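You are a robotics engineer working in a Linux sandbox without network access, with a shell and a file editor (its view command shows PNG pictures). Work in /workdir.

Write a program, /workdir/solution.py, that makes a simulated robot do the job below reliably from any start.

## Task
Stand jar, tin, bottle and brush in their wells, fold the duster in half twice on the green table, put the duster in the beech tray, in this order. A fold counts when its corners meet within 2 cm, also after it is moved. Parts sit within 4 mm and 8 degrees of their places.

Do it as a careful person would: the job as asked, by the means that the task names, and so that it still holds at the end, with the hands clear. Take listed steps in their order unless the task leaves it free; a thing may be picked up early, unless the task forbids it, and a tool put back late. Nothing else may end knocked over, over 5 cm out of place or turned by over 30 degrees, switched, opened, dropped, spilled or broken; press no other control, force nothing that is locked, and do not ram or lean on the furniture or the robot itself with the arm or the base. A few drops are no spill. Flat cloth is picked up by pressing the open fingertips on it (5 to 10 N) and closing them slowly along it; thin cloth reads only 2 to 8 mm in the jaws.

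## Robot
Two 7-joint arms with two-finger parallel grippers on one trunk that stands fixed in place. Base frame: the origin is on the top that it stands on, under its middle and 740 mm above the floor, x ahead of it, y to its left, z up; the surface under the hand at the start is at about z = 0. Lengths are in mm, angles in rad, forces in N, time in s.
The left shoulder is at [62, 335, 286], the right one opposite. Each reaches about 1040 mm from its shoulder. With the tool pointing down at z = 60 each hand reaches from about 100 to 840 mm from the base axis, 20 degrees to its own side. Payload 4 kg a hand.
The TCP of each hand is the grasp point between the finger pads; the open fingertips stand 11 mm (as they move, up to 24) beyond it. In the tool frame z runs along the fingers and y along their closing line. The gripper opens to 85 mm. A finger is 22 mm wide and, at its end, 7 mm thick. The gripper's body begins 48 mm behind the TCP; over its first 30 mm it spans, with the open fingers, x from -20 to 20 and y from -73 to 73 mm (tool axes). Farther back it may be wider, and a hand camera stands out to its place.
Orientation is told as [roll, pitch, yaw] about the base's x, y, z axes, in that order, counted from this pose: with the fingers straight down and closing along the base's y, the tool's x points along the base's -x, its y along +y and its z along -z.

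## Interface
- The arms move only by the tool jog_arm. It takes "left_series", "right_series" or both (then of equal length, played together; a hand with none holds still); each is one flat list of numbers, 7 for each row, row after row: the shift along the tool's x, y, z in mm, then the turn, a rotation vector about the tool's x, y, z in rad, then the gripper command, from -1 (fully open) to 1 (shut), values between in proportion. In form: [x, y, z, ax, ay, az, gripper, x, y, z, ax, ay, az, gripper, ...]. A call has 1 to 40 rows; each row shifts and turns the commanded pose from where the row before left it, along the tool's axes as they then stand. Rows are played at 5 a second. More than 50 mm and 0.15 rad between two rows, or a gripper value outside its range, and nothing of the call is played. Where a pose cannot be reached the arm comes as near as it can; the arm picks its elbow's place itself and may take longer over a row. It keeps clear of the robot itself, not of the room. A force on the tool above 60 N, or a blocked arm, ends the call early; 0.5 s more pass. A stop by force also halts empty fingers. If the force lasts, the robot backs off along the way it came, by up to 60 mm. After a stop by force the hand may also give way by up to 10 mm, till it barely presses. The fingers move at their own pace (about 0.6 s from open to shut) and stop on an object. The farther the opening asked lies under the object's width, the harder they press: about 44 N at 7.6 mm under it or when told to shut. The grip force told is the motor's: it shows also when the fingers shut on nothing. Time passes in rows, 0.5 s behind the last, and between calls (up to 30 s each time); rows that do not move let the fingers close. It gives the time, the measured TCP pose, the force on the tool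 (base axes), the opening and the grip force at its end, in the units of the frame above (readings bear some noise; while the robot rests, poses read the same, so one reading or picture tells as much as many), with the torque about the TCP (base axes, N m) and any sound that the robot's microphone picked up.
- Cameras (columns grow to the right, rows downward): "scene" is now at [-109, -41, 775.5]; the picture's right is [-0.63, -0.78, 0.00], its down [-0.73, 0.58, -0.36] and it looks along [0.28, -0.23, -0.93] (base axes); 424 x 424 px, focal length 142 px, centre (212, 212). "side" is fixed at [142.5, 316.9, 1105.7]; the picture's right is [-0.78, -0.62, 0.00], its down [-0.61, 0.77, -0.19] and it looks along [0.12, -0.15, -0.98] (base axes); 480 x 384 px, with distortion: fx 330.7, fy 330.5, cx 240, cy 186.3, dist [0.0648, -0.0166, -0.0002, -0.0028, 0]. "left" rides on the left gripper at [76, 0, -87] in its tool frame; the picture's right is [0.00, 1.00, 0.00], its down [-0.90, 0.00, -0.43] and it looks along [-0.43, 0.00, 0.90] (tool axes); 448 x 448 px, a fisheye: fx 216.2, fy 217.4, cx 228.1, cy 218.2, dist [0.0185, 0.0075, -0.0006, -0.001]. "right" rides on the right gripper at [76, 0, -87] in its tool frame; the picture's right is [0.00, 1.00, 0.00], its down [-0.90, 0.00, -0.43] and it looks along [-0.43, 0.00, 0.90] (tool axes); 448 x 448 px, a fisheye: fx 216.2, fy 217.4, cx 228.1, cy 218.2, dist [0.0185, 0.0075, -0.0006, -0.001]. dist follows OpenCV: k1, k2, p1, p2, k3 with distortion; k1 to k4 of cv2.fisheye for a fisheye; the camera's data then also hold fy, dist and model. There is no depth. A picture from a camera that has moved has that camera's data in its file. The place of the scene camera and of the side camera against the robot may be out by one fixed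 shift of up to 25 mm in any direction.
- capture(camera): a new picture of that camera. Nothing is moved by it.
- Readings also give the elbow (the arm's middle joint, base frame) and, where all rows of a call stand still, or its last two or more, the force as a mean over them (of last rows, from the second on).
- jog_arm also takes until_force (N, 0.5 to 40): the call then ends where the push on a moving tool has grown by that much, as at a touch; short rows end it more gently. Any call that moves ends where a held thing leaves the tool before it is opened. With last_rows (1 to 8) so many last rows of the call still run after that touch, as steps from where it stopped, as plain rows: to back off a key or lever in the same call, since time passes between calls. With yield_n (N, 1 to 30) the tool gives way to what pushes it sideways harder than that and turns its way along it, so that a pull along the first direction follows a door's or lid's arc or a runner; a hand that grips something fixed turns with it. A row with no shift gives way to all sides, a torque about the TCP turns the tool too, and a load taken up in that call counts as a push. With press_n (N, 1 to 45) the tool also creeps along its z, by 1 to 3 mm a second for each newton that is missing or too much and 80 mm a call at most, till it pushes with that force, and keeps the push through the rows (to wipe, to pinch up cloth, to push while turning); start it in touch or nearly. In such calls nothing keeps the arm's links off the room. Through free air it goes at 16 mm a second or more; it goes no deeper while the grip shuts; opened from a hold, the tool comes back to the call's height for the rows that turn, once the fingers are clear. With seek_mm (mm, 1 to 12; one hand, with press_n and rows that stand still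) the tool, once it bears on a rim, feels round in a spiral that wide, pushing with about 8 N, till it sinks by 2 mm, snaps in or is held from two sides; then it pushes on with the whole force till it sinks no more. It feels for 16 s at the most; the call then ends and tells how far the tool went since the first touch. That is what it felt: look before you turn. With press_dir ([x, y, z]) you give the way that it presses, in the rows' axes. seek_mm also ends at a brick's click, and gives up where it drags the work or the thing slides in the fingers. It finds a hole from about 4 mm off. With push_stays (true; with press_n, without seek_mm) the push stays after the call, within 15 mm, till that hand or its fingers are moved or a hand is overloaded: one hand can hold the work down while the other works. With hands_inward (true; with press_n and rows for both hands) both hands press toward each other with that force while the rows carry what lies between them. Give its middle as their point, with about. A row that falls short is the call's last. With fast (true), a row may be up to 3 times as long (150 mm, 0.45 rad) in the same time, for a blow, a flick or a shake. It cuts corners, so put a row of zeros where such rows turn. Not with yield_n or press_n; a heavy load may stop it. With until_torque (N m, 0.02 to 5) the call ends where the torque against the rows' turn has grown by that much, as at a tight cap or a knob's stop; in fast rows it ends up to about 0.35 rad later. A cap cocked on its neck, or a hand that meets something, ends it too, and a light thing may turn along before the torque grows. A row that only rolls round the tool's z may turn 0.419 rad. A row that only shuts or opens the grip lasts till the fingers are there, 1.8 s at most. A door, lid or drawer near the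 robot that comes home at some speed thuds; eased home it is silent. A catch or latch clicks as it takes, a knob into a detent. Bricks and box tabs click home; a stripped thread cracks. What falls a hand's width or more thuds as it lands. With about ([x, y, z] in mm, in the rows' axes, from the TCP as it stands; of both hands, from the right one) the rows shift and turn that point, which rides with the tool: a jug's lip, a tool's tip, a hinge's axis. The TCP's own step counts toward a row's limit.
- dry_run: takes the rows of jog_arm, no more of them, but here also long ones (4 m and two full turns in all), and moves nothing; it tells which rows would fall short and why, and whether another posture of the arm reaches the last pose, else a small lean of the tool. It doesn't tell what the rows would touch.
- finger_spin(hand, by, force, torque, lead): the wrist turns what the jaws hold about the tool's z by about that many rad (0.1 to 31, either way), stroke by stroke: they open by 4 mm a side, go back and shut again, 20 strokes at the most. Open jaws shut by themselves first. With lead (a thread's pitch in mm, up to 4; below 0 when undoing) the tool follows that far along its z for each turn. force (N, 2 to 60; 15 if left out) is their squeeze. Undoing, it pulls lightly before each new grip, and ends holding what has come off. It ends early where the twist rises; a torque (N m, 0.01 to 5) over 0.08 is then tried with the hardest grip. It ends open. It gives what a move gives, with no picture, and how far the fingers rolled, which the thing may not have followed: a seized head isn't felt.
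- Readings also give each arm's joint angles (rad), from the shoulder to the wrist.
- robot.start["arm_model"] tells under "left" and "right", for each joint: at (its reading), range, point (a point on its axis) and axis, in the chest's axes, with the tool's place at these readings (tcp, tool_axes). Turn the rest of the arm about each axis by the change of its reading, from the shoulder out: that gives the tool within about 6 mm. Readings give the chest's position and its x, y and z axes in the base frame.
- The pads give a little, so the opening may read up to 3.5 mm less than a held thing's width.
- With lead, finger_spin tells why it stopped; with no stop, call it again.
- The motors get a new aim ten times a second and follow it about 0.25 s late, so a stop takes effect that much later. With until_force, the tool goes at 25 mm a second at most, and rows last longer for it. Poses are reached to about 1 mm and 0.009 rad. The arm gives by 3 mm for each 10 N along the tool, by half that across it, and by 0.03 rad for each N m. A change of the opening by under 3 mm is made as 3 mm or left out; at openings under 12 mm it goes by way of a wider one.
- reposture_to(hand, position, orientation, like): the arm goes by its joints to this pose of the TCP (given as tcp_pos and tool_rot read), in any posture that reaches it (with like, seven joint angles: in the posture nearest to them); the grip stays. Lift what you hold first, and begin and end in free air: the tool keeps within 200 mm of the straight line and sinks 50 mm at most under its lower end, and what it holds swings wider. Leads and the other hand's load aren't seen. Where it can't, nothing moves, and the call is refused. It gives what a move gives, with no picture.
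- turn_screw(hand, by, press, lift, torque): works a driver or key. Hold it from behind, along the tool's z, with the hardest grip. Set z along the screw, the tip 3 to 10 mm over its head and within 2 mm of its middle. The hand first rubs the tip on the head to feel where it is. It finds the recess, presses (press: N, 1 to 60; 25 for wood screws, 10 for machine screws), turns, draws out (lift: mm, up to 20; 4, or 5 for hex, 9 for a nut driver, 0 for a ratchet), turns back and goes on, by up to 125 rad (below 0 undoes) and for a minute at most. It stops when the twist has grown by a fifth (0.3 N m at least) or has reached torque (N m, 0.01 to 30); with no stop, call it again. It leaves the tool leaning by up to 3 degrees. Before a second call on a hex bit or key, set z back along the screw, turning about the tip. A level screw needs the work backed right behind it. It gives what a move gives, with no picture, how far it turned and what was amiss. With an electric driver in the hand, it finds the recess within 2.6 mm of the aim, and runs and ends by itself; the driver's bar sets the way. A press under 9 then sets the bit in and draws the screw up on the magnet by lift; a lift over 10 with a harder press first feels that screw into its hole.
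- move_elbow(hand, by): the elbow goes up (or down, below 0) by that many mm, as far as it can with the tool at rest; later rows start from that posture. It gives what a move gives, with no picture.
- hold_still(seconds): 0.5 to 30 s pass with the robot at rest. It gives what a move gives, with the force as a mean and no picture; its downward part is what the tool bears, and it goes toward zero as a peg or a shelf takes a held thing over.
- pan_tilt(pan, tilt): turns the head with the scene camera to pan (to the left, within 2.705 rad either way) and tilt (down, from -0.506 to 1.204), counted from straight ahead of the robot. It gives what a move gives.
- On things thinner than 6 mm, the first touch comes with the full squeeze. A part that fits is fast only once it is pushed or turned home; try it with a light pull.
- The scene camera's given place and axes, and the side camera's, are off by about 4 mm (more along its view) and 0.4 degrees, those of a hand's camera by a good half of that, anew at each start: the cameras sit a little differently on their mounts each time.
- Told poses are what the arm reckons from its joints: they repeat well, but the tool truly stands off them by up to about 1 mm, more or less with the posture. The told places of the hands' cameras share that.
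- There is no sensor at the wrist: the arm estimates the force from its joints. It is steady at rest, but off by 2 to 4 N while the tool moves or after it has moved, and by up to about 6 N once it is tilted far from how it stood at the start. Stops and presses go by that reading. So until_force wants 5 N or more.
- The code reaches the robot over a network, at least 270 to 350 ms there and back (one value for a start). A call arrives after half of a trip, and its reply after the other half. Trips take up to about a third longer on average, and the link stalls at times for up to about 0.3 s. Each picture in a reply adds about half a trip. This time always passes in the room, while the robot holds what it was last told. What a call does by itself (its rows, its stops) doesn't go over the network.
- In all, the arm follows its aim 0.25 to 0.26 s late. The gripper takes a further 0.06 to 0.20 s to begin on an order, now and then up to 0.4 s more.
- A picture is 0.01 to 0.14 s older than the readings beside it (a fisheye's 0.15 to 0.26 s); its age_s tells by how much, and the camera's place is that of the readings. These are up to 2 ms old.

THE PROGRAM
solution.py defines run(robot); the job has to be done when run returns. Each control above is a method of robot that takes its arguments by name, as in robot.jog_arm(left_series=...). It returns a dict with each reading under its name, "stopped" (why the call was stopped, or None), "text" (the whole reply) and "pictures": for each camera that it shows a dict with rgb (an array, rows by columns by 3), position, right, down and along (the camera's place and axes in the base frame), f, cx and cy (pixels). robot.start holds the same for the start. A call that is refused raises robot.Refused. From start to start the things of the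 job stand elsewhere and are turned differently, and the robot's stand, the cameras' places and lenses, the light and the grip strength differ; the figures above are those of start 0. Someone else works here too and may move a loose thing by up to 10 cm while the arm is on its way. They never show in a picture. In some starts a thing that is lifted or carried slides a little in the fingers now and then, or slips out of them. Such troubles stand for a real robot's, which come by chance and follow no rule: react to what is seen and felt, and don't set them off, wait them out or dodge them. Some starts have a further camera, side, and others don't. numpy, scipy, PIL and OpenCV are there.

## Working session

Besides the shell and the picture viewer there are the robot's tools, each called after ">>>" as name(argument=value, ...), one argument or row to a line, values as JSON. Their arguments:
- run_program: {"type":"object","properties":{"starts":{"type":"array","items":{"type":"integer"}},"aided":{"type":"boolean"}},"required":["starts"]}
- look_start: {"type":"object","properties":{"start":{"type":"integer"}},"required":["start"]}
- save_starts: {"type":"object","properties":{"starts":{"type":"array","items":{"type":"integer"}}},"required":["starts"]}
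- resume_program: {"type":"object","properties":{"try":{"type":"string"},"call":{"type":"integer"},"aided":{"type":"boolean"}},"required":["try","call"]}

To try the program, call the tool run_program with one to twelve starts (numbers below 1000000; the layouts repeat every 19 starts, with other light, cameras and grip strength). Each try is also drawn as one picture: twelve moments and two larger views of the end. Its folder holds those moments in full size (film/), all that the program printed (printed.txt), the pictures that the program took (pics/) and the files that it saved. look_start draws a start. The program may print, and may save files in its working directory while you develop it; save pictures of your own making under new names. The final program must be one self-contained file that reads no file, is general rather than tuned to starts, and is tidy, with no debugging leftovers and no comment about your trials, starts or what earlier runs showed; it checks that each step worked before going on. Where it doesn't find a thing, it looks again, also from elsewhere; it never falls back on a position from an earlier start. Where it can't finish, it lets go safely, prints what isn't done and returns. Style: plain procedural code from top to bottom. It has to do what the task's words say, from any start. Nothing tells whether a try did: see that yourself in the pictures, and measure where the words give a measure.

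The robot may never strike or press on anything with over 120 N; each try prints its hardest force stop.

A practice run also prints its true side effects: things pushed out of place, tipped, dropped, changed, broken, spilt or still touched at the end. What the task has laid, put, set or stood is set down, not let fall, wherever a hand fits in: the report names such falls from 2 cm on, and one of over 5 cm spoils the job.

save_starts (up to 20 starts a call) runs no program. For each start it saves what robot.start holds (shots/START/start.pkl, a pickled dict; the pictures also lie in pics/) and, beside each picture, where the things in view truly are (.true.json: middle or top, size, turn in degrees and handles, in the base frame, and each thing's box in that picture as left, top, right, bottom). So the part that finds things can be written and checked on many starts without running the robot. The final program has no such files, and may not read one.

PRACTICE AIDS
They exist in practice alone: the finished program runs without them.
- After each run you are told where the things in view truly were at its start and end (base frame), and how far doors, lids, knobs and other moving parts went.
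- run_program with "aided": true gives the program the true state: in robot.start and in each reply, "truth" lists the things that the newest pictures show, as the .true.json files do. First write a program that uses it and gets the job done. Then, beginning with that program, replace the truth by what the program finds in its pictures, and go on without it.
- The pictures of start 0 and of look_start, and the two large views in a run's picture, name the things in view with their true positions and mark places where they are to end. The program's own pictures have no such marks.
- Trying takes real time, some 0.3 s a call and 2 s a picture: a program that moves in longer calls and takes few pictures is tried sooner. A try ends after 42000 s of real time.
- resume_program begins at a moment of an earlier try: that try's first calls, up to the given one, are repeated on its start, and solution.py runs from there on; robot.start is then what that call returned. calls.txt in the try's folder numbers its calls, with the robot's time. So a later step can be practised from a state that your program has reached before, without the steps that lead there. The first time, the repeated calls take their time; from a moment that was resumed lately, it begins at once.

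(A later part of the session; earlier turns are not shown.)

```bash
cd /workdir && for i in $(seq 97 138); do d=$(ls -d runs/$(printf %03d $i)_* | head -1); n=$(ls -d runs/$(printf %03d $i)_* | wc -l); for f in dev/x*.py; do if tail -c 300 $f | cmp -s - <(tail -c 300 $d/solution.py); then m=$f; break; else m=-; fi; done; echo "## $d n=$n $m"; grep -v '^ *\[' $d/printed.txt | head -8 | cut -c1-170; done | head -260
```

```text
## runs/097_start6 n=1 dev/x43.py
! variant {'pre': 35, 'pic': 1}
! hem left [[9.1], 2.2, 1.9, 1.9] 1.9
! top z178 (63,2,z1) (-10,-68,z65) (-7,-59,z33) (-53,54,z1) [1.9, 1.9]
## runs/098_start15 n=1 dev/x43.py
! variant {'pre': 35, 'pic': 1}
! hem left [[10.1], 2.4, 2.4, 2.4] 2.7
! top z179 (-25,-67,z45) (13,-58,z45) (15,-2,z1) (-11,4,z1) [2.4, 2.7]
## runs/099_start15 n=1 dev/x43.py
! variant {'depth': 8.0}
! hem left [[24.0, 20.1], 2.4, 2.4, 2.4] 2.0
! top z179 (-23,-77,z43) (-1,-65,z38) (42,-6,z1) (-36,-13,z1) [2.4, 2.0]
## runs/100_start3 n=1 dev/x43.py
! variant {'f': 1, 'marks': (1, 2, 3)}
! plan 0.7 [ 1. -0.  0.] 1
! hang z172 (18,-149,z31) (36,-148,z39) (19,155,z31) (6,153,z35) [2.2, 2.2]
! st1 z155 (8,-148,z12) (26,-145,z19) (3,155,z12) (-8,153,z17) [2.2, 2.2]
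! st2 z124 (-44,-152,z1) (-6,-128,z1) (-41,155,z1) (-48,154,z2) [2.2, 2.2]
! st3 z70 (-115,-159,z1) (-60,-121,z2) (-100,157,z1) (-107,155,z3) [2.2, 2.2]
! end (-13,-166,z1) (31,-132,z1) (-7,150,z1) (-11,148,z3) [85.1, 26.3]
! gap [5, 55]
## runs/101_start15 n=1 dev/x43.py
! variant {'bite': 15}
! hem left [[8.4, 5.9], 3.1, 3.1, 3.1] 3.1
! top z179 (-26,-88,z50) (11,-84,z44) (3,-84,z36) (-4,-81,z34) [3.1, 3.1]
## runs/102_start15 n=1 dev/x43.py
! variant {'bite': 2}
! hem left [[7.1, 9.8], 4.1, 3.7, 3.7] 2.4
! top z178 (-18,-66,z40) (8,-66,z40) (5,-64,z33) (-2,-62,z33) [3.7, 2.4]
## runs/103_start15 n=1 dev/x43.py
! variant {'phase': -5}
! hem left [[9.6, 9.7], 3.7, 3.7, 3.7] 2.7
! top z179 (-17,-66,z40) (7,-75,z43) (2,-71,z33) (-6,-70,z33) [3.7, 2.7]
## runs/104_start15 n=1 dev/x43.py
! variant {'phase': 5}
! hem left [[9.0, 9.3], 2.4, 2.4, 2.4] 2.4
! top z178 (-14,-77,z42) (5,-63,z37) (36,-23,z1) (-47,38,z1) [2.4, 2.4]
## runs/105_start3 n=1 dev/x43.py
! variant {'f': 1, 'marks': (2, 3, 4), 'curve': [(-330, 172), (-305, 152), (-255, 135), (-165, 118), (-85, 75), (-30, 32), (0, 11)]}
! plan 1.2 [ 0.9 -0.5  0. ] 1
! hang z173 (11,-147,z30) (30,-147,z39) (1,154,z29) (-5,154,z34) [2.2, 2.2]
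! st2 z135 (-27,-155,z1) (-2,-149,z1) (-29,156,z1) (-33,156,z3) [2.2, 2.2]
! st3 z118 (-64,-160,z1) (-57,-158,z1) (-58,156,z1) (-61,156,z2) [2.2, 2.2]
! st4 z75 (-107,-159,z3) (-99,-158,z1) (-101,156,z1) (-104,156,z4) [2.2, 2.2]
! end (-3,-158,z3) (5,-158,z1) (0,158,z1) (-2,157,z4) [25.5, 85.1]
! gap [4, 8]
## runs/106_start3 n=1 dev/x43.py
! variant {'f': 1, 'marks': (3, 4), 'curve': [(-380, 172), (-350, 154), (-281, 124), (-209, 70), (-150, 30), (-75, 25), (0, 11)]}
! plan 1.8 [ 0.9 -0.3  0. ] 1
! hang z172 (16,-150,z28) (31,-149,z37) (21,155,z30) (16,151,z36) [2.2, 2.2]
! st3 z71 (-115,-154,z1) (-75,-137,z1) (-104,156,z1) (-107,158,z4) [2.2, 2.2]
! st4 z30 (-133,-161,z1) (-107,-142,z1) (-128,154,z1) (-132,156,z4) [2.2, 2.2]
! end (-9,-161,z1) (20,-142,z1) (-4,151,z11) (-7,152,z14) [26.3, 85.1]
! gap [5, 35]
## runs/107_start15 n=1 dev/x44.py
! variant {'bite': 28}
! fold 0.7 150.0 None [3.7, 2.0]
! quarter (0,-15,z1) (10,-2,z9) (14,1,z4) (7,6,z1) 22
! gathered (-2,0,0) (1,-0,16) (3,-1,14) (3,-0,1) 3.7
! laid (-0,1,1) (2,2,17) (8,1,11) (-0,1,2) 2.7
! end A0.18 (-7,-15,z5) (6,2,z22) (7,4,z9) (-7,10,z5) 28
## runs/108_start6 n=1 dev/x44.py
! variant {'bite': 28}
! fold 0.8 150.0 [2.2] [3.3]
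! bad (37,23,z8) (-11,-58,z2) (15,-49,z1) (-41,84,z1) 145
## runs/109_start11 n=1 dev/x44.py
! variant {'bite': 28}
! quarter (11,-10,z1) (9,5,z1) (14,1,z6) (7,-2,z18) 19
! gathered (1,1,13) (3,0,13) (3,-1,17) (-5,-1,31) 4.2
! laid (0,1,13) (2,-0,14) (4,-2,18) (-5,-2,32) 4.2
! end A0.22 (-2,-4,z6) (-0,1,z9) (1,4,z19) (1,-1,z26) 20
## runs/110_start11 n=1 dev/x44.py
! variant {'bite': 22}
! quarter (7,-11,z1) (5,4,z1) (10,1,z6) (3,-2,z18) 19
! gathered (1,0,1) (0,-1,1) (1,-0,14) (-8,-1,27) 2.7
! laid (-191,-76,-17) (-0,0,1) (2,-1,14) (-9,-1,27) 2.3
! end A0.31 (-145,-54,z1) (42,27,z5) (53,18,z8) (51,9,z14) 211
## runs/111_start11 n=1 dev/x44.py
! variant {'bite': 30, 'curve': [(-235, 240), (-205, 205), (-135, 145), (-60, 100), (10, 60), (55, 35), (90, 18)], 'mark': 4}
! quarter (13,-11,z1) (11,4,z1) (16,1,z6) (9,-2,z18) 19
! gathered (10,-1,0) (10,0,10) (9,-1,15) (-0,-1,30) 3.4
! laid (9,-1,0) (9,0,10) (7,-1,15) (0,-2,30) 3.4
! end A0.23 (-0,1,z5) (-3,8,z7) (4,-3,z22) (-1,-6,z33) 30
## runs/112_start11 n=1 dev/x44.py
! variant {'bite': 30, 'curve': [(-260, 240), (-235, 205), (-170, 130), (-90, 75), (-10, 48), (50, 30), (90, 18)], 'mark': 4}
! quarter (13,-11,z1) (11,4,z1) (16,1,z6) (9,-2,z18) 19
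! gathered (10,-2,-1) (11,0,9) (8,-1,15) (-0,-2,31) 4.6
! laid (10,-2,-2) (10,1,9) (9,-1,16) (2,-3,32) 4.6
! end A0.24 (-1,-1,z5) (-2,7,z8) (4,-2,z23) (-2,-5,z36) 31
## runs/113_start11 n=1 dev/x44.py
! variant {'bite': 36, 'curve': [(-260, 240), (-235, 205), (-170, 130), (-90, 75), (-10, 48), (50, 30), (90, 18)], 'mark': 4}
! quarter (19,-11,z1) (17,5,z1) (22,1,z6) (15,-2,z18) 19
! gathered (10,-0,10) (12,1,10) (1,1,22) (7,-0,27) 3.4
! laid (10,-1,10) (11,1,10) (1,0,22) (8,-1,28) 3.0
! end A0.24 (-2,-1,z8) (2,6,z7) (-1,-0,z26) (1,-5,z29) 25
## runs/114_start11 n=1 dev/x44.py
! variant {'bite': 30, 'curve': [(-260, 240), (-235, 205), (-170, 130), (-90, 75), (-10, 48), (50, 30), (90, 18)], 'mark': 4, 'pats': [(30, 0.0, 0.0, 0), (12, 0.0, 0.0, 0
! quarter (13,-11,z1) (11,4,z1) (16,1,z6) (9,-2,z18) 19
! gathered (11,-1,0) (10,-0,10) (9,-1,15) (-0,-1,30) 3.4
! laid (10,-1,0) (10,0,10) (7,-1,15) (-0,-2,30) 3.4
! end A0.24 (0,2,z5) (0,5,z6) (2,-3,z24) (-2,-4,z35) 31
! pat 30 z8 F2.8 (0,4,z5) (-1,9,z6) (4,-4,z12) (-3,-8,z18) 21
! pat 12 z9 F4.2 (-0,6,z5) (-0,9,z6) (5,-4,z8) (-4,-10,z13) 21
! pat 40 z8 F3.4 (-1,5,z5) (-2,8,z6) (4,-3,z12) (-1,-10,z20) 23
## runs/115_start11 n=1 dev/x44.py
! variant {'bite': 36, 'curve': [(-260, 240), (-235, 205), (-170, 130), (-90, 75), (-10, 48), (50, 30), (90, 18)], 'mark': 4, 'pats': [(15, 0.0, 0.0, 0), (45, 24.0, 24.0,
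! quarter (19,-11,z1) (17,5,z1) (22,1,z6) (15,-2,z18) 19
! gathered (9,-0,11) (9,1,2) (10,1,23) (-4,-1,34) 3.4
! laid (9,-1,11) (7,1,1) (8,0,22) (-4,-3,33) 3.4
! end A0.25 (-1,1,z11) (-1,9,z5) (3,-1,z21) (-0,-8,z26) 27
! pat 15 z8 F3.1 (-3,-0,z6) (1,10,z5) (4,2,z13) (-2,-12,z19) 26
! pat 45 z8 F3.9 (-3,-1,z6) (1,10,z5) (4,2,z12) (-2,-11,z20) 25
! pat 45 z7 F4.3 (-2,1,z8) (-3,8,z5) (4,1,z21) (1,-10,z25) 27
## runs/116_start11 n=1 dev/x45.py
! ['s35/21', 's24/30']
## runs/117_start11 n=1 dev/x46.py
! variant {'edge': 0}
! quarter (-8,-9,z1) (-10,6,z1) (-5,2,z6) (-12,-1,z18) 19
! gathered [9.8, 22.0, 10.6, 2.7, 12.9] (22,-10,-14) (7,6,1) (7,5,2) (10,7,20) 2.7
! laid (-199,-41,-8) (14,-1,-7) (7,5,2) (9,7,21) 2.7
! end A0.25 (-164,-29,z4) (48,13,z5) (58,16,z10) (59,-0,z20) 226
## runs/118_start11 n=1 dev/x46.py
! variant {'edge': 1}
! quarter (-8,-9,z1) (-10,6,z1) (-5,2,z6) (-12,-1,z18) 19
! gathered [9.1, 21.7, 11.1, 3.0, 13.3] (22,-6,-25) (-0,4,9) (9,-7,12) (8,-6,15) 3.0
! laid (-203,-29,-14) (-2,3,9) (8,-7,11) (7,-8,14) 3.0
! end A0.23 (-161,-21,z1) (50,12,z5) (55,5,z5) (55,5,z13) 218
## runs/119_start11 n=1 dev/x46.py
! variant {'edge': 1, 'drop': 7, 'press': 6}
! quarter (-9,-9,z1) (-10,6,z1) (-5,2,z6) (-12,-1,z18) 19
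! gathered [15.1, 22.0, 14.7, 2.3, 17.6] (18,-10,-27) (1,2,2) (7,-2,5) (8,-1,11) 2.3
! laid (-193,-24,2) (-0,1,2) (5,-4,6) (5,-6,11) 2.3
! end A0.28 (-153,-18,z15) (47,13,z9) (53,5,z11) (53,0,z15) 208
## runs/120_start11 n=1 dev/x46.py
! variant {'edge': 0, 'drop': 9, 'press': 6}
! quarter (-8,-9,z1) (-10,6,z1) (-5,2,z6) (-12,-1,z18) 19
! gathered [9.4, 21.3, 10.1, 3.0, 12.0] (12,-6,-28) (12,4,-28) (8,6,-3) (7,-2,12) 2.3
! laid (-255,-63,-14) (-215,1,-14) (8,4,-6) (3,2,14) 2.3
! end A0.30 (-139,-47,z1) (-99,18,z1) (120,18,z22) (118,11,z29) 267
## runs/121_start11 n=1 dev/x47.py
! variant {'curve': 'B'}
! quarter cost 0.2 way [0.7 0.7 0. ] (194,-7,z1) (193,8,z1) (198,5,z6) (191,2,z18) 19
! gathered (-189,4,-16) (-186,-10,-16) (-192,-7,-11) (-185,-2,-4) 15 4.2
! there (-51,16,-174) (-58,-3,-148) (-79,-9,-152) (-79,-1,-143) 46 2.7
! st4 (-157,18,-75) (-143,-1,-72) (-171,-14,-75) (-167,-6,-73) 35 2.7
! st7 (-192,-12,-9) (-165,-15,-9) (-190,-24,-4) (-184,-14,3) 28 2.7
! end A0.24 (-9,5,z7) (18,2,z6) (-8,-9,z11) (-1,2,z18) 28
## runs/122_start11 n=1 dev/x47.py
! variant {'curve': 'C'}
! quarter cost 0.2 way [0.7 0.7 0. ] (194,-7,z1) (193,8,z1) (198,5,z6) (191,2,z18) 19
! gathered (-189,3,-16) (-187,-11,-16) (-192,-7,-11) (-186,-2,-4) 15 3.0
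! there (-67,5,-163) (-69,-3,-147) (-82,-3,-151) (-88,0,-142) 30 3.0
! st4 (-151,6,-84) (-134,-1,-83) (-161,-3,-84) (-160,-1,-82) 28 3.0
! st8 (-195,-21,-12) (-163,-29,-11) (-192,-33,-6) (-186,-24,3) 33 3.0
! end A0.23 (-11,5,z5) (21,-3,z6) (-7,-6,z11) (-2,3,z20) 33
## runs/123_start11 n=1 dev/x48.py
! variant {'h': 100.0, 'L': 130.0}
! end tail -247 -30 50
! quarter (194,-7,z1) (193,8,z1) (198,5,z6) (191,2,z18) 19
! gathered (-190,5,1) (-186,-11,1) (-191,-7,7) (-185,-2,13) 16 2.7
! at 19 (-138,16,1) (-139,-1,1) (-143,3,3) (-138,8,6) 16 2.7
! at 39 (-96,118,9) (-109,106,9) (-110,110,11) (-105,110,15) 17 2.7
! at 60 (-33,-141,1) (-17,-141,1) (-19,-145,3) (-22,-142,6) 16 2.7
! laid (-26,-140,1) (-10,-140,1) (-11,-144,3) (-15,-141,6) 16 2.7
## runs/124_start11 n=1 dev/x48.py
! variant {'h': 60.0, 'L': 160.0}
! end tail -247 -30 50
! quarter (194,-7,z1) (193,8,z1) (198,5,z6) (191,2,z18) 19
! gathered (-190,3,1) (-187,-11,1) (-193,-8,7) (-185,-2,13) 15 3.4
! at 19 (-177,37,1) (-175,19,2) (-180,25,4) (-173,29,8) 18 3.0
! at 39 (-98,155,1) (-110,141,3) (-110,148,3) (-101,147,12) 19 3.0
! at 60 (-70,-166,1) (-51,-167,2) (-56,-170,4) (-59,-162,9) 19 3.0
! laid (-60,-169,1) (-41,-168,2) (-47,-172,4) (-50,-165,9) 19 3.0
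## runs/125_start11 n=1 dev/x49.py
! quarter 6.479770660400391 (0,-9,z1) (-1,6,z1) (4,3,z6) (-2,-0,z18) 19
! gathered (-191,4,1) (-187,-11,1) (-192,-8,7) (-186,-2,13) 15 3.4
! st (-143,8,1) (-134,-6,2) (-144,0,3) (-142,9,8) 18 3.0
! st (-187,-8,1) (-175,-21,1) (-181,-20,6) (-183,-13,18) 20 3.0
! laid (-197,-14,5) (-186,-29,6) (-189,-27,9) (-185,-19,18) 19 3.0
! cost 3.0417382213768356 42
! end A0.23 (-8,9,z5) (3,-6,z6) (1,-5,z9) (4,3,z19) 20
## runs/126_start15 n=1 dev/x49.py
! fold 1.5 150.0 [2.7] [3.7]
! quarter 13.58328628540039 (-2,-25,z1) (1,-4,z11) (4,16,z5) (-3,13,z1) 42
! gathered (-190,21,1) (-192,1,11) (-195,-20,5) (-188,-17,1) 41 1.4
! st (-142,25,12) (-133,18,14) (-116,-10,5) (-118,-4,1) 44 1.4
! st (-202,9,1) (-193,2,31) (-202,-38,27) (-195,-34,4) 54 1.4
! laid (-211,5,9) (-197,-4,34) (-203,-41,43) (-214,-19,27) 58 1.4
! cost 2.099319373192968 26
! end A0.11 (-5,20,z10) (9,11,z34) (4,-26,z43) (-8,-4,z26) 57
## runs/127_start11 n=1 dev/x50.py
! ['q20', 's18', 's18', 't17']
## runs/128_start39 n=12 dev/x50.py
! I336 F713 h13 q24 s17 s18 t25 cap
## runs/129_start57 n=12 dev/x51.py
! F278 F349 h40 F477 h53 F653 h68 cap
## runs/130_start59 n=1 dev/x52.py
! variant {}
! quarter 0.2 left lean 0.30 [0.2 1.  0. ] (3,2,z9) (-1,5,z2) (-1,-4,z1) (-1,-3,z12) 13
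! gathered [6.2, 8.1] (-134,78,-19) (-133,73,-27) (-126,80,-28) (-127,78,-17) 13 5.1
! hang (-39,58,-140) (-26,66,-141) (-17,81,-138) (-41,50,-137) 39 3.9
! there (-34,51,-141) (-23,56,-143) (-16,72,-140) (-35,39,-138) 38 3.6
! mid (-83,92,-102) (-79,90,-107) (-72,99,-104) (-84,82,-101) 21 3.6
! laid (-130,94,-1) (-130,93,-4) (-123,97,-1) (-130,85,-1) 14 3.9
! end A0.25 (2,-0,z15) (1,2,z12) (1,-7,z15) (-4,6,z15) 14
##  n=0 -
## runs/132_start73 n=12 dev/x53.py
! I282 F918 h27 ! F1150 h21 [c3.5 o2.7 42/29] q93 cap
## runs/133_start74 n=1 dev/x54.py
! old 196 hang c0(53,5,z332) c1(40,22,z308) | mid c0(54,1,z156) c1(40,23,z131) | low c0(52,4,z80) c1(42,21,z57) | end c0(54,50,z4) c1(50,24,z5) [313, 301, 307, 315]
! inout 188 hang c0(38,37,z326) c1(45,13,z332) | mid c0(49,27,z148) c1(50,7,z146) | p0 c0(52,23,z67) c1(49,9,z77) | p1 c0(54,17,z14) c1(51,3,z22) | end c0(49,36,z1) c1(45
! high 196 hang c3(52,8,z305) c2(36,26,z314) | mid c3(51,9,z129) c2(34,28,z138) | p0 c3(51,10,z81) c2(46,14,z102) | p1 c3(48,5,z29) c2(50,7,z27) | end c3(43,15,z15) c2(65
! inout 188 hang c0(41,8,z284) c1(48,3,z319) | mid c0(38,19,z107) c1(46,19,z140) | p0 c0(37,15,z26) c1(40,23,z67) | p1 c0(41,20,z17) c1(50,9,z23) | end c0(53,29,z12) c1(4
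! high 192 hang c3(49,-6,z305) c2(50,19,z317) | mid c3(53,3,z132) c2(50,20,z141) | p0 c3(54,3,z84) c2(53,11,z101) | p1 c3(55,-7,z18) c2(57,-2,z18) | end c3(52,25,z21) c2(
! old 192 hang c0(45,29,z312) c1(34,32,z322) | mid c0(47,29,z139) c1(52,15,z139) | low c0(47,28,z56) c1(45,24,z55) | end c0(43,43,z15) c1(54,26,z2) [302, 290, 316, 311]
## runs/134_start83 n=12 dev/x53.py
! I420 F1209 h11 noplan F1370 h26 cap
## runs/135_start74 n=1 dev/x56.py
! right opening 4.3 hanging (32,64,121) (14,69,121) (9,64,126) (39,65,125)
! base
!    -258 147 (21,66,1) (4,68,1) (0,63,7) (25,66,5)
!    -238 129 (1,64,1) (-17,69,1) (-19,64,1) (10,63,1)
!    -201 115 (-34,64,1) (-53,69,1) (-56,66,1) (-29,65,1)
!    -134 101 (-70,77,1) (-77,80,1) (-83,84,1) (-56,77,1)
!    0 11 (-140,74,1) (-143,77,2) (-141,80,3) (-130,75,1)
!    held g12 (-2,-3,1) (-4,0,2) (-3,4,3) (8,-1,1)
## runs/136_start74 n=1 dev/x57.py
! q14/11 (2,-1,z1) (-10,1,z1) (5,-0,z2) (3,1,z4) False 831.0 523.2
! table right 0.1 -1 40.0 [4.8] 0.65
! q19/17 (3,5,z1) (-11,-8,z1) (5,-0,z3) (4,3,z5) False 914.0 571.5
! mid left 0.1 -1 40.0 [4.3] 0.34
! t14/11 (-7,4,z5) (2,-2,z7) (5,-4,z7) (0,3,z9) True -12.0 630.8
! high left 1.3 -1 40.0 [3.6] 0.28
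! t102/29 (9,-22,z13) (11,-22,z17) (14,67,z25) (-33,-22,z44) False 10.0 672.9
! slow left 0.5 -1 40.0 [3.6] 0.4
## runs/137_start74 n=1 dev/x58.py
! q14/0 (2,-1,z1) (-10,1,z1) (5,-0,z2) (3,1,z4) False 832.0 510.0
!    scooped (-138,73,-25) (-139,75,-23) (-137,76,-22) (-127,75,-25) 4.8 None
!    peeled (11,67,-147) (-12,70,-145) (-10,72,-138) (12,70,-143) 4.3 None
!    over (-19,-66,-147) (5,-69,-147) (4,-71,-140) (-23,-70,-142) 4.3 [410.0, 760.0]
!    lay3 (-37,-77,-133) (-34,-70,-133) (-21,-72,-131) (-38,-76,-132) 4.3 [410.0, 760.0]
!    lay5 (-124,-84,-55) (-122,-78,-59) (-113,-87,-54) (-123,-82,-52) 4.3 [410.0, 760.0]
!    lay7 (-138,-81,-8) (-139,-75,-9) (-130,-84,-10) (-137,-79,-6) 4.3 [410.0, 760.0]
! mid left 0.1 -1 40.0 [ 1.  -0.1  0. ] 0.34
## runs/138_start74 n=1 dev/x58.py
! q14/0 (2,-1,z1) (-10,1,z1) (5,-0,z2) (3,1,z4) False 832.0 510.0
!    scooped (-136,75,-26) (-137,75,-24) (-136,77,-23) (-125,76,-26) 4.8 None
!    peeled (15,67,-146) (-2,69,-145) (-4,65,-140) (20,69,-142) 4.8 None
!    over (-9,-67,-146) (9,-69,-145) (13,-62,-140) (-12,-72,-142) 4.3 [410.0, 760.0]
!    lay3 (-34,-78,-134) (-30,-71,-134) (-19,-75,-132) (-36,-76,-133) 4.3 [410.0, 760.0]
!    lay5 (-120,-86,-48) (-120,-79,-50) (-110,-87,-48) (-119,-83,-45) 4.3 [410.0, 760.0]
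!    lay7 (-137,-82,-6) (-137,-76,-7) (-129,-84,-8) (-137,-80,-4) 4.3 [410.0, 760.0]
! mid left 0.1 -1 40.0 [ 1.  -0.1  0. ] 0.34ls: cannot access 'runs/131_*': No such file or directory
ls: cannot access 'runs/131_*': No such file or directory
tail: cannot open '/solution.py' for reading: No such file or directory
tail: cannot open '/solution.py' for reading: No such file or directory
tail: cannot open '/solution.py' for reading: No such file or directory
tail: cannot open '/solution.py' for reading: No such file or directory
tail: cannot open '/solution.py' for reading: No such file or directory
tail: cannot open '/solution.py' for reading: No such file or directory
tail: cannot open '/solution.py' for reading: No such file or directory
tail: cannot open '/solution.py' for reading: No such file or directory
tail: cannot open '/solution.py' for reading: No such file or directory
tail: cannot open '/solution.py' for reading: No such file or directory
tail: cannot open '/solution.py' for reading: No such file or directory
tail: cannot open '/solution.py' for reading: No such file or directory
tail: cannot open '/solution.py' for reading: No such file or directory
tail: cannot open '/solution.py' for reading: No such file or directory
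tail: cannot open '/solution.py' for reading: No such file or directory
tail: cannot open '/solution.py' for reading: No such file or directory
tail: cannot open '/solution.py' for reading: No such file or directory
tail: cannot open '/solution.py' for reading: No such file or directory
tail: cannot open '/solution.py' for reading: No such file or directory
tail: cannot open '/solution.py' for reading: No such file or directory
tail: cannot open '/solution.py' for reading: No such file or directory
tail: cannot open '/solution.py' for reading: No such file or directory
tail: cannot open '/solution.py' for reading: No such file or directory
tail: cannot open '/solution.py' for reading: No such file or directory
tail: cannot open '/solution.py' for reading: No such file or directory
tail: cannot open '/solution.py' for reading: No such file or directory
tail: cannot open '/solution.py' for reading: No such file or directory
tail: cannot open '/solution.py' for reading: No such file or directory
tail: cannot open '/solution.py' for reading: No such file or directory
tail: cannot open '/solution.py' for reading: No such file or directory
tail: cannot open '/solution.py' for reading: No such file or directory
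tail: cannot open '/solution.py' for reading: No such file or directory
tail: cannot open '/solution.py' for reading: No such file or directory
tail: cannot open '/solution.py' for reading: No such file or directory
tail: cannot open '/solution.py' for reading: No such file or directory
tail: cannot open '/solution.py' for reading: No such file or directory
tail: cannot open '/solution.py' for reading: No such file or directory
tail: cannot open '/solution.py' for reading: No such file or directory
tail: cannot open '/solution.py' for reading: No such file or directory
tail: cannot open '/solution.py' for reading: No such file or directory
tail: cannot open '/solution.py' for reading: No such file or directory
tail: cannot open '/solution.py' for reading: No such file or directory
tail: cannot open '/solution.py' for reading: No such file or directory
tail: cannot open '/solution.py' for reading: No such file or directory
tail: cannot open '/solution.py' for reading: No such file or directory
tail: cannot open '/solution.py' for reading: No such file or directory
tail: cannot open '/solution.py' for reading: No such file or directory
tail: cannot open '/solution.py' for reading: No such file or directory
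tail: cannot open '/solution.py' for reading: No such file or directory
tail: cannot open '/solution.py' for reading: No such file or directory
tail: cannot open '/solution.py' for reading: No such file or directory
tail: cannot open '/solution.py' for reading: No such file or directory
tail: cannot open '/solution.py' for reading: No such file or directory
tail: cannot open '/solution.py' for reading: No such file or directory
grep: /printed.txt: No such file or directory
```

```bash
cd /workdir && for r in 096 128 129 132 134; do echo "## $r"; for d in runs/${r}_*; do echo "${d##*_start}: $(grep '^!' $d/printed.txt | tail -1 | cut -c1-220)"; done; done; cat dev/x53.py | cut -c1-240; cat runs/135_start74/printed.txt | cut -c1-150 | head -80
```

```text
## 096
10: ! I200 F404 h40 F723 h35 q24 x225 cap
12: ! I270 F632 h15 q14 x25 cap
13: ! I242 F601 h26 x189 F1119 h39 cap
14: ! I235 cap
15: ! I259 F592 h13 x146 F888 h10 q19 t19
16: ! I286 cap
2: ! I368 F620 h18 q69 x281 F1076 h9 q18 t27
3: ! I348 F603 h60 x270 F937 h32 q44 x100 cap
4: ! I222 F1009 h10 q15 t16
6: ! I340 F668 h15 q56 q54 q47 x350 cap
7: ! I391 F1041 h5 q15 t13
9: ! I255 F545 h20 q33 t30
## 128
39: ! I336 F713 h13 q24 s17 s18 t25 cap
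40: ! I234 F458 h8 q34 s23 s19 t83 F1108 h9 q21 s14 t58 cap
41: ! I362 F887 h7 q24 s22 s18 t30 F1300 h18 x312 x257 cap
42: ! I286 F596 h18 x117 F893 h8 q33 s27 s19 t36 cap
43: ! I348 F619 h6 q39 s38 s36 cap
45: ! I702 cap
46: ! I210 F648 h14 q26 s26 s22 t19 F1199 h31 x245 cap
48: ! I203 F356 h34 x297 F600 h33 x246 F857 h31 q58 s41 s35 t55 cap
51: ! I328 F550 h13 q49 s41 s39 F1035 h11 x152 cap
52: ! I333 F929 h60 q114 cap
54: ! I271 F670 h8 x97 F1057 h25 x253 cap
55: ! I223 F469 h11 q51 s51 s49 F1110 h30 q26 s20 s19 t26 cap
## 129
57: ! F278 F349 h40 F477 h53 F653 h68 cap
58: ! cap
59: ! F457 h7 q13 t45 u45 noroom cap
60: ! F389 h27 F685 h25 F821 h24 q15 t31 noroom cap
62: ! F557 h50 cap
63: ! cap
65: ! F316 h34 F455 h43 F599 h31 cap
66: ! F459 h29 F649 h22 x89 cap
67: ! F366 h26 F490 h42 F923 h17 x98 cap
68: ! F527 h47 F825 x195 cap
69: ! F366 h36 F492 h13 q30 s28 s29 cap
72: ! F331 h25 F863 h33 cap
## 132
73: ! I282 F918 h27 ! F1150 h21 [c3.5 o2.7 42/29] q93 cap
74: ! I208 F344 h6 [c3.5 o4.8 42/42] q14 t11 ! F880 h16 [c6.5 o10.3 50/32] q79 cap
75: ! I250 F534 h25 ! F801 h13 [c5.0 o2.5 37/18] q56 F1122 h10 [c5.0 o4.0 46/43] q21 t16 cap
76: ! I246 F644 h9 [c3.5 o2.9 38/35] q66 F1197 h27 cap
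77: ! I237 F431 h21 [c6.5 o3.6 47/48] q73 F861 h29 F984 h31 F1115 h37 F1292 h36 cap
78: ! I542 F735 h41 F865 h13 noplan F1032 h8 [c5.0 o2.4 37/27] x143 cap
79: ! I259 F592 h35 F782 h29 F1046 h20 [c5.0 o4.1 56/52] q25 t18 cap
80: ! I385 F630 h16 [c5.0 o2.9 41/41] q101 F987 h9 [c6.5 o4.4 42/42] q16 t22 cap
81: ! I238 ! F490 h22 F862 h19 [c6.5 o2.9 47/35] q73 cap
82: ! I281 F721 h18 [c6.5 o4.0 44/41] q19 t35 F1305 h20 [c5.0 o3.5 44/44] q12 t11 cap
84: ! I198 F343 h13 [c5.0 o3.9 53/52] q29 t20 F938 h39 F1323 h35 cap
85: ! I254 F786 h13 [c6.5 o4.4 41/39] q16 t19 cap
## 134
83: ! I420 F1209 h11 noplan F1370 h26 cap
86: ! I193 F1306 ! F1362 h19 [o10.8 43/34] ! cap
87: ! I196 F695 h14 [o3.6 46/42] q21 Q20 Q16 t30 ! cap
88: ! I257 F872 h9 [o3.1 37/33] ! F1306 h7 [o4.5 42/38] q13 q26 t24 T56 F1774 h26 [o4.5 39/40] q31 cap
89: ! I240 F439 h31 F890 h27 F1202 h10 [o4.4 57/55] q20 q14 q14 T15 ! T15 ! T15 ! t15 ! cap
90: ! I223 cap
91: ! I412 F998 h8 [o4.1 47/42] q19 t9 ! cap
92: ! I264 F854 h25 [o4.0 50/41] q25 T144 none F1679 h27 ! cap
93: ! I215 ! F834 h9 [o4.1 48/52] q17 Q22 t16 T49 F1751 h16 [o4.1 45/39] q23 Q28 cap
94: ! I333 F595 h24 [o2.8 20/25] ! F1222 h9 [o4.5 53/47] q32 T223 none cap
95: ! I239 F578 h14 [o4.0 42/40] q37 T40 ! F1490 h47 cap
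96: ! I228 F660 h10 [o3.9 55/49] q19 t15 T22 ! T22 ! T22 ! t22 ! t22 ! T22 ! t22 ! T22 F1412 h13 [o3.9 50/39] q22 Q25 q20 t22 q57 cap
import random
RNG=random.Random()
def rel_c(way,origin):
    C=true_corners()
    return None if C is None else np.c_[(C-origin)@way,(C-origin)@across(way),C[:,2]].round().astype(int).tolist()
def g3(C): C=np.array(C); return round(max(norm(a-b) for a in C for b in C))
def state(tag,D,s,out):
    q=quarter_of(s); C=true_corners(); m=at_height(C.mean(0))
    E=dict(tag=tag,v=arm['robot'].k,area=round(s['area'],3),C=rel_c(out,m),out=out.tolist(),q=plain(q),t=arm['readings']['time_s'],call=arm['robot'].n); D['states'].append(E)
    reach=s['outline']@out; tip=s['outline'][reach>reach.max()-6].mean(0)
    try:
        look_at(tip-out*20+UP*(5+ground(tip)),135); E['close']=arm['robot'].k
        look_at(tip-out*10+UP*(5+ground(tip)),150,slant=.75,side=angle_of(out)); E['front']=arm['robot'].k
    except Trouble: pass
    OUT.append(f'{tag}{g3(E["C"])}'); return g3(E['C'])
def check_layers(plan):
    if not plan['tilt']: return
    hand=plan['first']; capture(hand); F=arm['fold2']; F['vg']=arm['robot'].k
    capture('scene'); half=arm['half']; C=rel_c(half['inward'],half['hem'])
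    G=F['G']=dict(C=C,open=[opening_of(hand),opening_of(OTHER[hand])],shut=arm['shut'],hand=hand,tilt=float(-lean_of(pose_of(hand)[1])@half['inward']))
    if C is None: return
    H=np.array(F['C']); d=np.abs(H[:,1])-np.abs(np.array(C)[:,1])
    lower=[min((i for i in range(4) if np.sign(H[i,1])==sg),key=lambda i:H[i,2]) for sg in (-1,1)]
    G.update(lower=int(d[lower].sum()),upper=int(d.sum()-d[lower].sum())); OUT.append(f'[c{HEM_BITE} o{G["open"][0]} {G["upper"]}/{G["lower"]}]')
    if G['lower']<10 and G['open'][0]<3.3: raise Trouble('upper only')
def second(half):
    global HEM_BITE
    HEM_BITE=RNG.choice((3.5,5.,6.5)); SECOND_FOLD['tilt']=RNG.choice((.4,.5))
    C=rel_c(half['inward'],half['hem']); v=arm['robot'].k; plan=plan_second_fold(half)
    if plan['cost']>12: OUT.append('noplan'); return
    arm['half']=half; arm['fold2']=dict(c=HEM_BITE,tilt=SECOND_FOLD['tilt'],v=v,C=C,half=plain(half),cost=float(plan['cost']),drag=plan['drag'],call=arm['robot'].n)
    D=dict(f=arm['fold2'],states=[],way=plan['way'].tolist()); scene['last fold']=plan['way']
    try:
        lift_and_lay(plan); look_at_tray(); sight=look_at_duster(240.,6.); m=quarter_of(sight)
        if m is None: OUT.append('x'+str(max(gaps()))); D['C']=true_corners().tolist(); D['v']=arm['robot'].k; return
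        if state('q',D,sight,-m['closed'])>36: return
        stow(sight,m); p=arm['plan']; D['stow']=dict(cost=float(p['cost']),lifted=arm['lifted'],way=p['way'].tolist(),tray=scene['solids']['tray'][0][0].tolist(),lean=lean_of(p['take'][1]).tolist())
        sight=look_at_duster(240.,6.); state('t',D,sight,unit(at_height(true_corners().mean(0)-sight['box'][0])))
    finally: open('stow.jsonl','a').write(json.dumps(D,default=float)+'\n')
def fold_and_stow():
    folds,tries=0,dict(flat=0,edges=0,stretches=0)
    while True:
        try:
            sight=look_at_duster(*[(400.,2.),(320.,4.)][folds]); half=half_of(sight) if folds else None
            record(folds,sight,half)
            if folds:
                folds,tries=0,dict(flat=0,edges=0,stretches=0)
                if half and sorted(gaps())[1]<22: second(half)
            elif open_duster(sight,tries): folds=1
        except Trouble as trouble:
            print(f'Looking again: {trouble}.'); OUT.append('!'); release_duster()
CAP=1350
def run(robot):
    spy=Spy(robot); spy.quiet=True
    try:
        begin(spy); stand_in_wells(); OUT.append(f'I{arm["readings"]["time_s"]:.0f}')
        for h in HANDS: calibrate(h)
        fold_and_stow()
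    except Trouble as t: print('TROUBLE',t)
    except Enough: OUT.append('cap')
    except Exception: print('TROUBLE',traceback.format_exc()[-600:])
    print('!',' '.join(OUT))
! right opening 4.3 hanging (32,64,121) (14,69,121) (9,64,126) (39,65,125)
! base
!    -258 147 (21,66,1) (4,68,1) (0,63,7) (25,66,5)
!    -238 129 (1,64,1) (-17,69,1) (-19,64,1) (10,63,1)
!    -201 115 (-34,64,1) (-53,69,1) (-56,66,1) (-29,65,1)
!    -134 101 (-70,77,1) (-77,80,1) (-83,84,1) (-56,77,1)
!    0 11 (-140,74,1) (-143,77,2) (-141,80,3) (-130,75,1)
!    held g12 (-2,-3,1) (-4,0,2) (-3,4,3) (8,-1,1)
! lowdrag
!    -308 147 (16,67,1) (-1,70,1) (-1,71,8) (21,67,4)
!    -288 129 (-5,65,1) (-23,70,1) (-21,72,3) (3,65,1)
!    -251 115 (-39,65,1) (-59,70,1) (-59,75,1) (-35,67,1)
!    -184 101 (-69,77,1) (-78,77,1) (-82,84,2) (-55,77,1)
!    0 11 (-139,75,1) (-143,76,2) (-141,82,2) (-130,77,1)
!    held g13 (-1,-3,1) (-5,-1,2) (-3,4,2) (8,-1,1)
! graze
!    -300 165 (15,67,19) (-3,70,19) (-2,70,26) (18,69,23)
!    -290 150 (10,68,4) (-9,70,5) (-7,72,11) (12,70,7)
!    -230 140 (-21,76,1) (-27,73,1) (-24,77,2) (2,71,1)
!    -140 125 (-45,77,1) (-52,78,1) (-54,85,1) (-26,78,1)
!    0 11 (-140,74,1) (-145,75,2) (-142,81,2) (-129,77,1)
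!    held g16 (-1,-3,1) (-6,-2,2) (-3,4,2) (10,-0,1)
!    released g16 (-1,-3,1) (-6,-2,2) (-3,4,2) (10,-0,1)
! right opening 4.3 hanging (26,58,115) (15,62,115) (13,66,121) (33,63,121)
! leaned
!    -258 160 (14,51,8) (4,55,9) (-0,55,17) (25,50,10)
!    -238 135 (-7,56,1) (-21,61,1) (-22,60,2) (4,56,1)
!    -201 115 (-46,58,2) (-58,62,1) (-59,61,2) (-35,59,1)
!    -134 101 (-82,73,1) (-93,74,1) (-94,72,2) (-71,77,1)
!    0 14 (-145,69,3) (-148,72,4) (-140,83,1) (-137,75,1)
!    held g15 (-2,-6,3) (-6,-3,4) (2,8,1) (6,0,1)
! back
!    -258 160 (16,65,9) (8,65,9) (-0,63,13) (17,69,16)
!    -238 135 (-5,68,1) (-14,67,1) (-24,68,1) (7,65,1)
!    -201 115 (-44,69,1) (-52,67,2) (-60,70,1) (-31,67,1)
!    -134 101 (-75,73,1) (-82,69,1) (-91,78,1) (-61,74,1)
!    0 14 (-134,73,1) (-141,70,1) (-144,73,2) (-122,75,1)
!    held g22 (1,0,1) (-6,-3,1) (-9,0,2) (13,2,1)
! nodrag
!    -150 160 (10,68,8) (-1,66,9) (-6,67,14) (12,70,14)
!    -140 140 (20,64,1) (4,66,1) (-6,65,1) (28,59,1)
!    -120 118 (-2,65,1) (-17,66,1) (-30,72,1) (6,60,1)
!    -100 100 (-23,65,2) (-38,65,4) (-50,72,1) (-15,60,1)
!    0 11 (-99,74,1) (-114,75,1) (-135,78,1) (-90,70,1)
!    held g46 (10,-0,1) (-4,1,1) (-26,4,1) (20,-4,1)
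!    released g46 (11,-0,1) (-5,-0,2) (-25,5,1) (20,-4,1)
! right opening 4.3 hanging (18,41,109) (1,44,107) (-6,58,148) (25,49,113)
! graze
!    -300 165 (7,43,9) (-11,45,8) (-12,58,49) (14,52,14)
!    -290 150 (2,46,-6) (-8,44,-8) (-7,56,33) (15,54,1)
!    -230 140 (-30,59,1) (-41,55,1) (-15,54,23) (-9,59,1)
!    -140 125 (-56,63,1) (-65,59,1) (-23,57,8) (-38,64,1)
!    0 11 (-149,61,1) (-155,55,8) (-120,86,1) (-137,68,1)
!    held g47 (-9,-6,1) (-15,-12,8) (20,18,1) (3,0,1)
! leaned
!    -258 160 (-1,32,1) (-17,38,1) (-19,58,50) (7,39,1)
!    -238 135 (-25,35,1) (-58,47,-11) (-27,54,26) (-18,43,3)
!    -201 115 (-59,37,1) (-96,45,-6) (-50,49,12) (-56,44,4)
!    -134 101 (-88,56,1) (-99,55,2) (-51,54,2) (-82,48,1)
!    0 14 (-155,49,2) (-161,46,6) (-103,74,3) (-149,44,1)
!    held g64 (-13,-4,2) (-19,-7,6) (39,21,3) (-7,-9,1)
! base
!    -258 147 (23,36,1) (9,40,1) (-15,52,30) (28,39,2)
!    -238 129 (3,38,1) (-22,36,1) (-25,54,13) (8,40,2)
!    -201 115 (-34,37,1) (-60,35,1) (-60,54,15) (-29,40,3)
!    -134 101 (-86,57,1) (-96,58,1) (-61,53,6) (-61,32,1)
!    0 11 (-150,56,1) (-154,56,1) (-115,58,7) (-123,38,1)
!    held g40 (-14,4,1) (-18,4,1) (20,6,7) (12,-14,1)
!    released g39 (-14,4,1) (-18,4,1) (20,7,7) (13,-14,1)
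```

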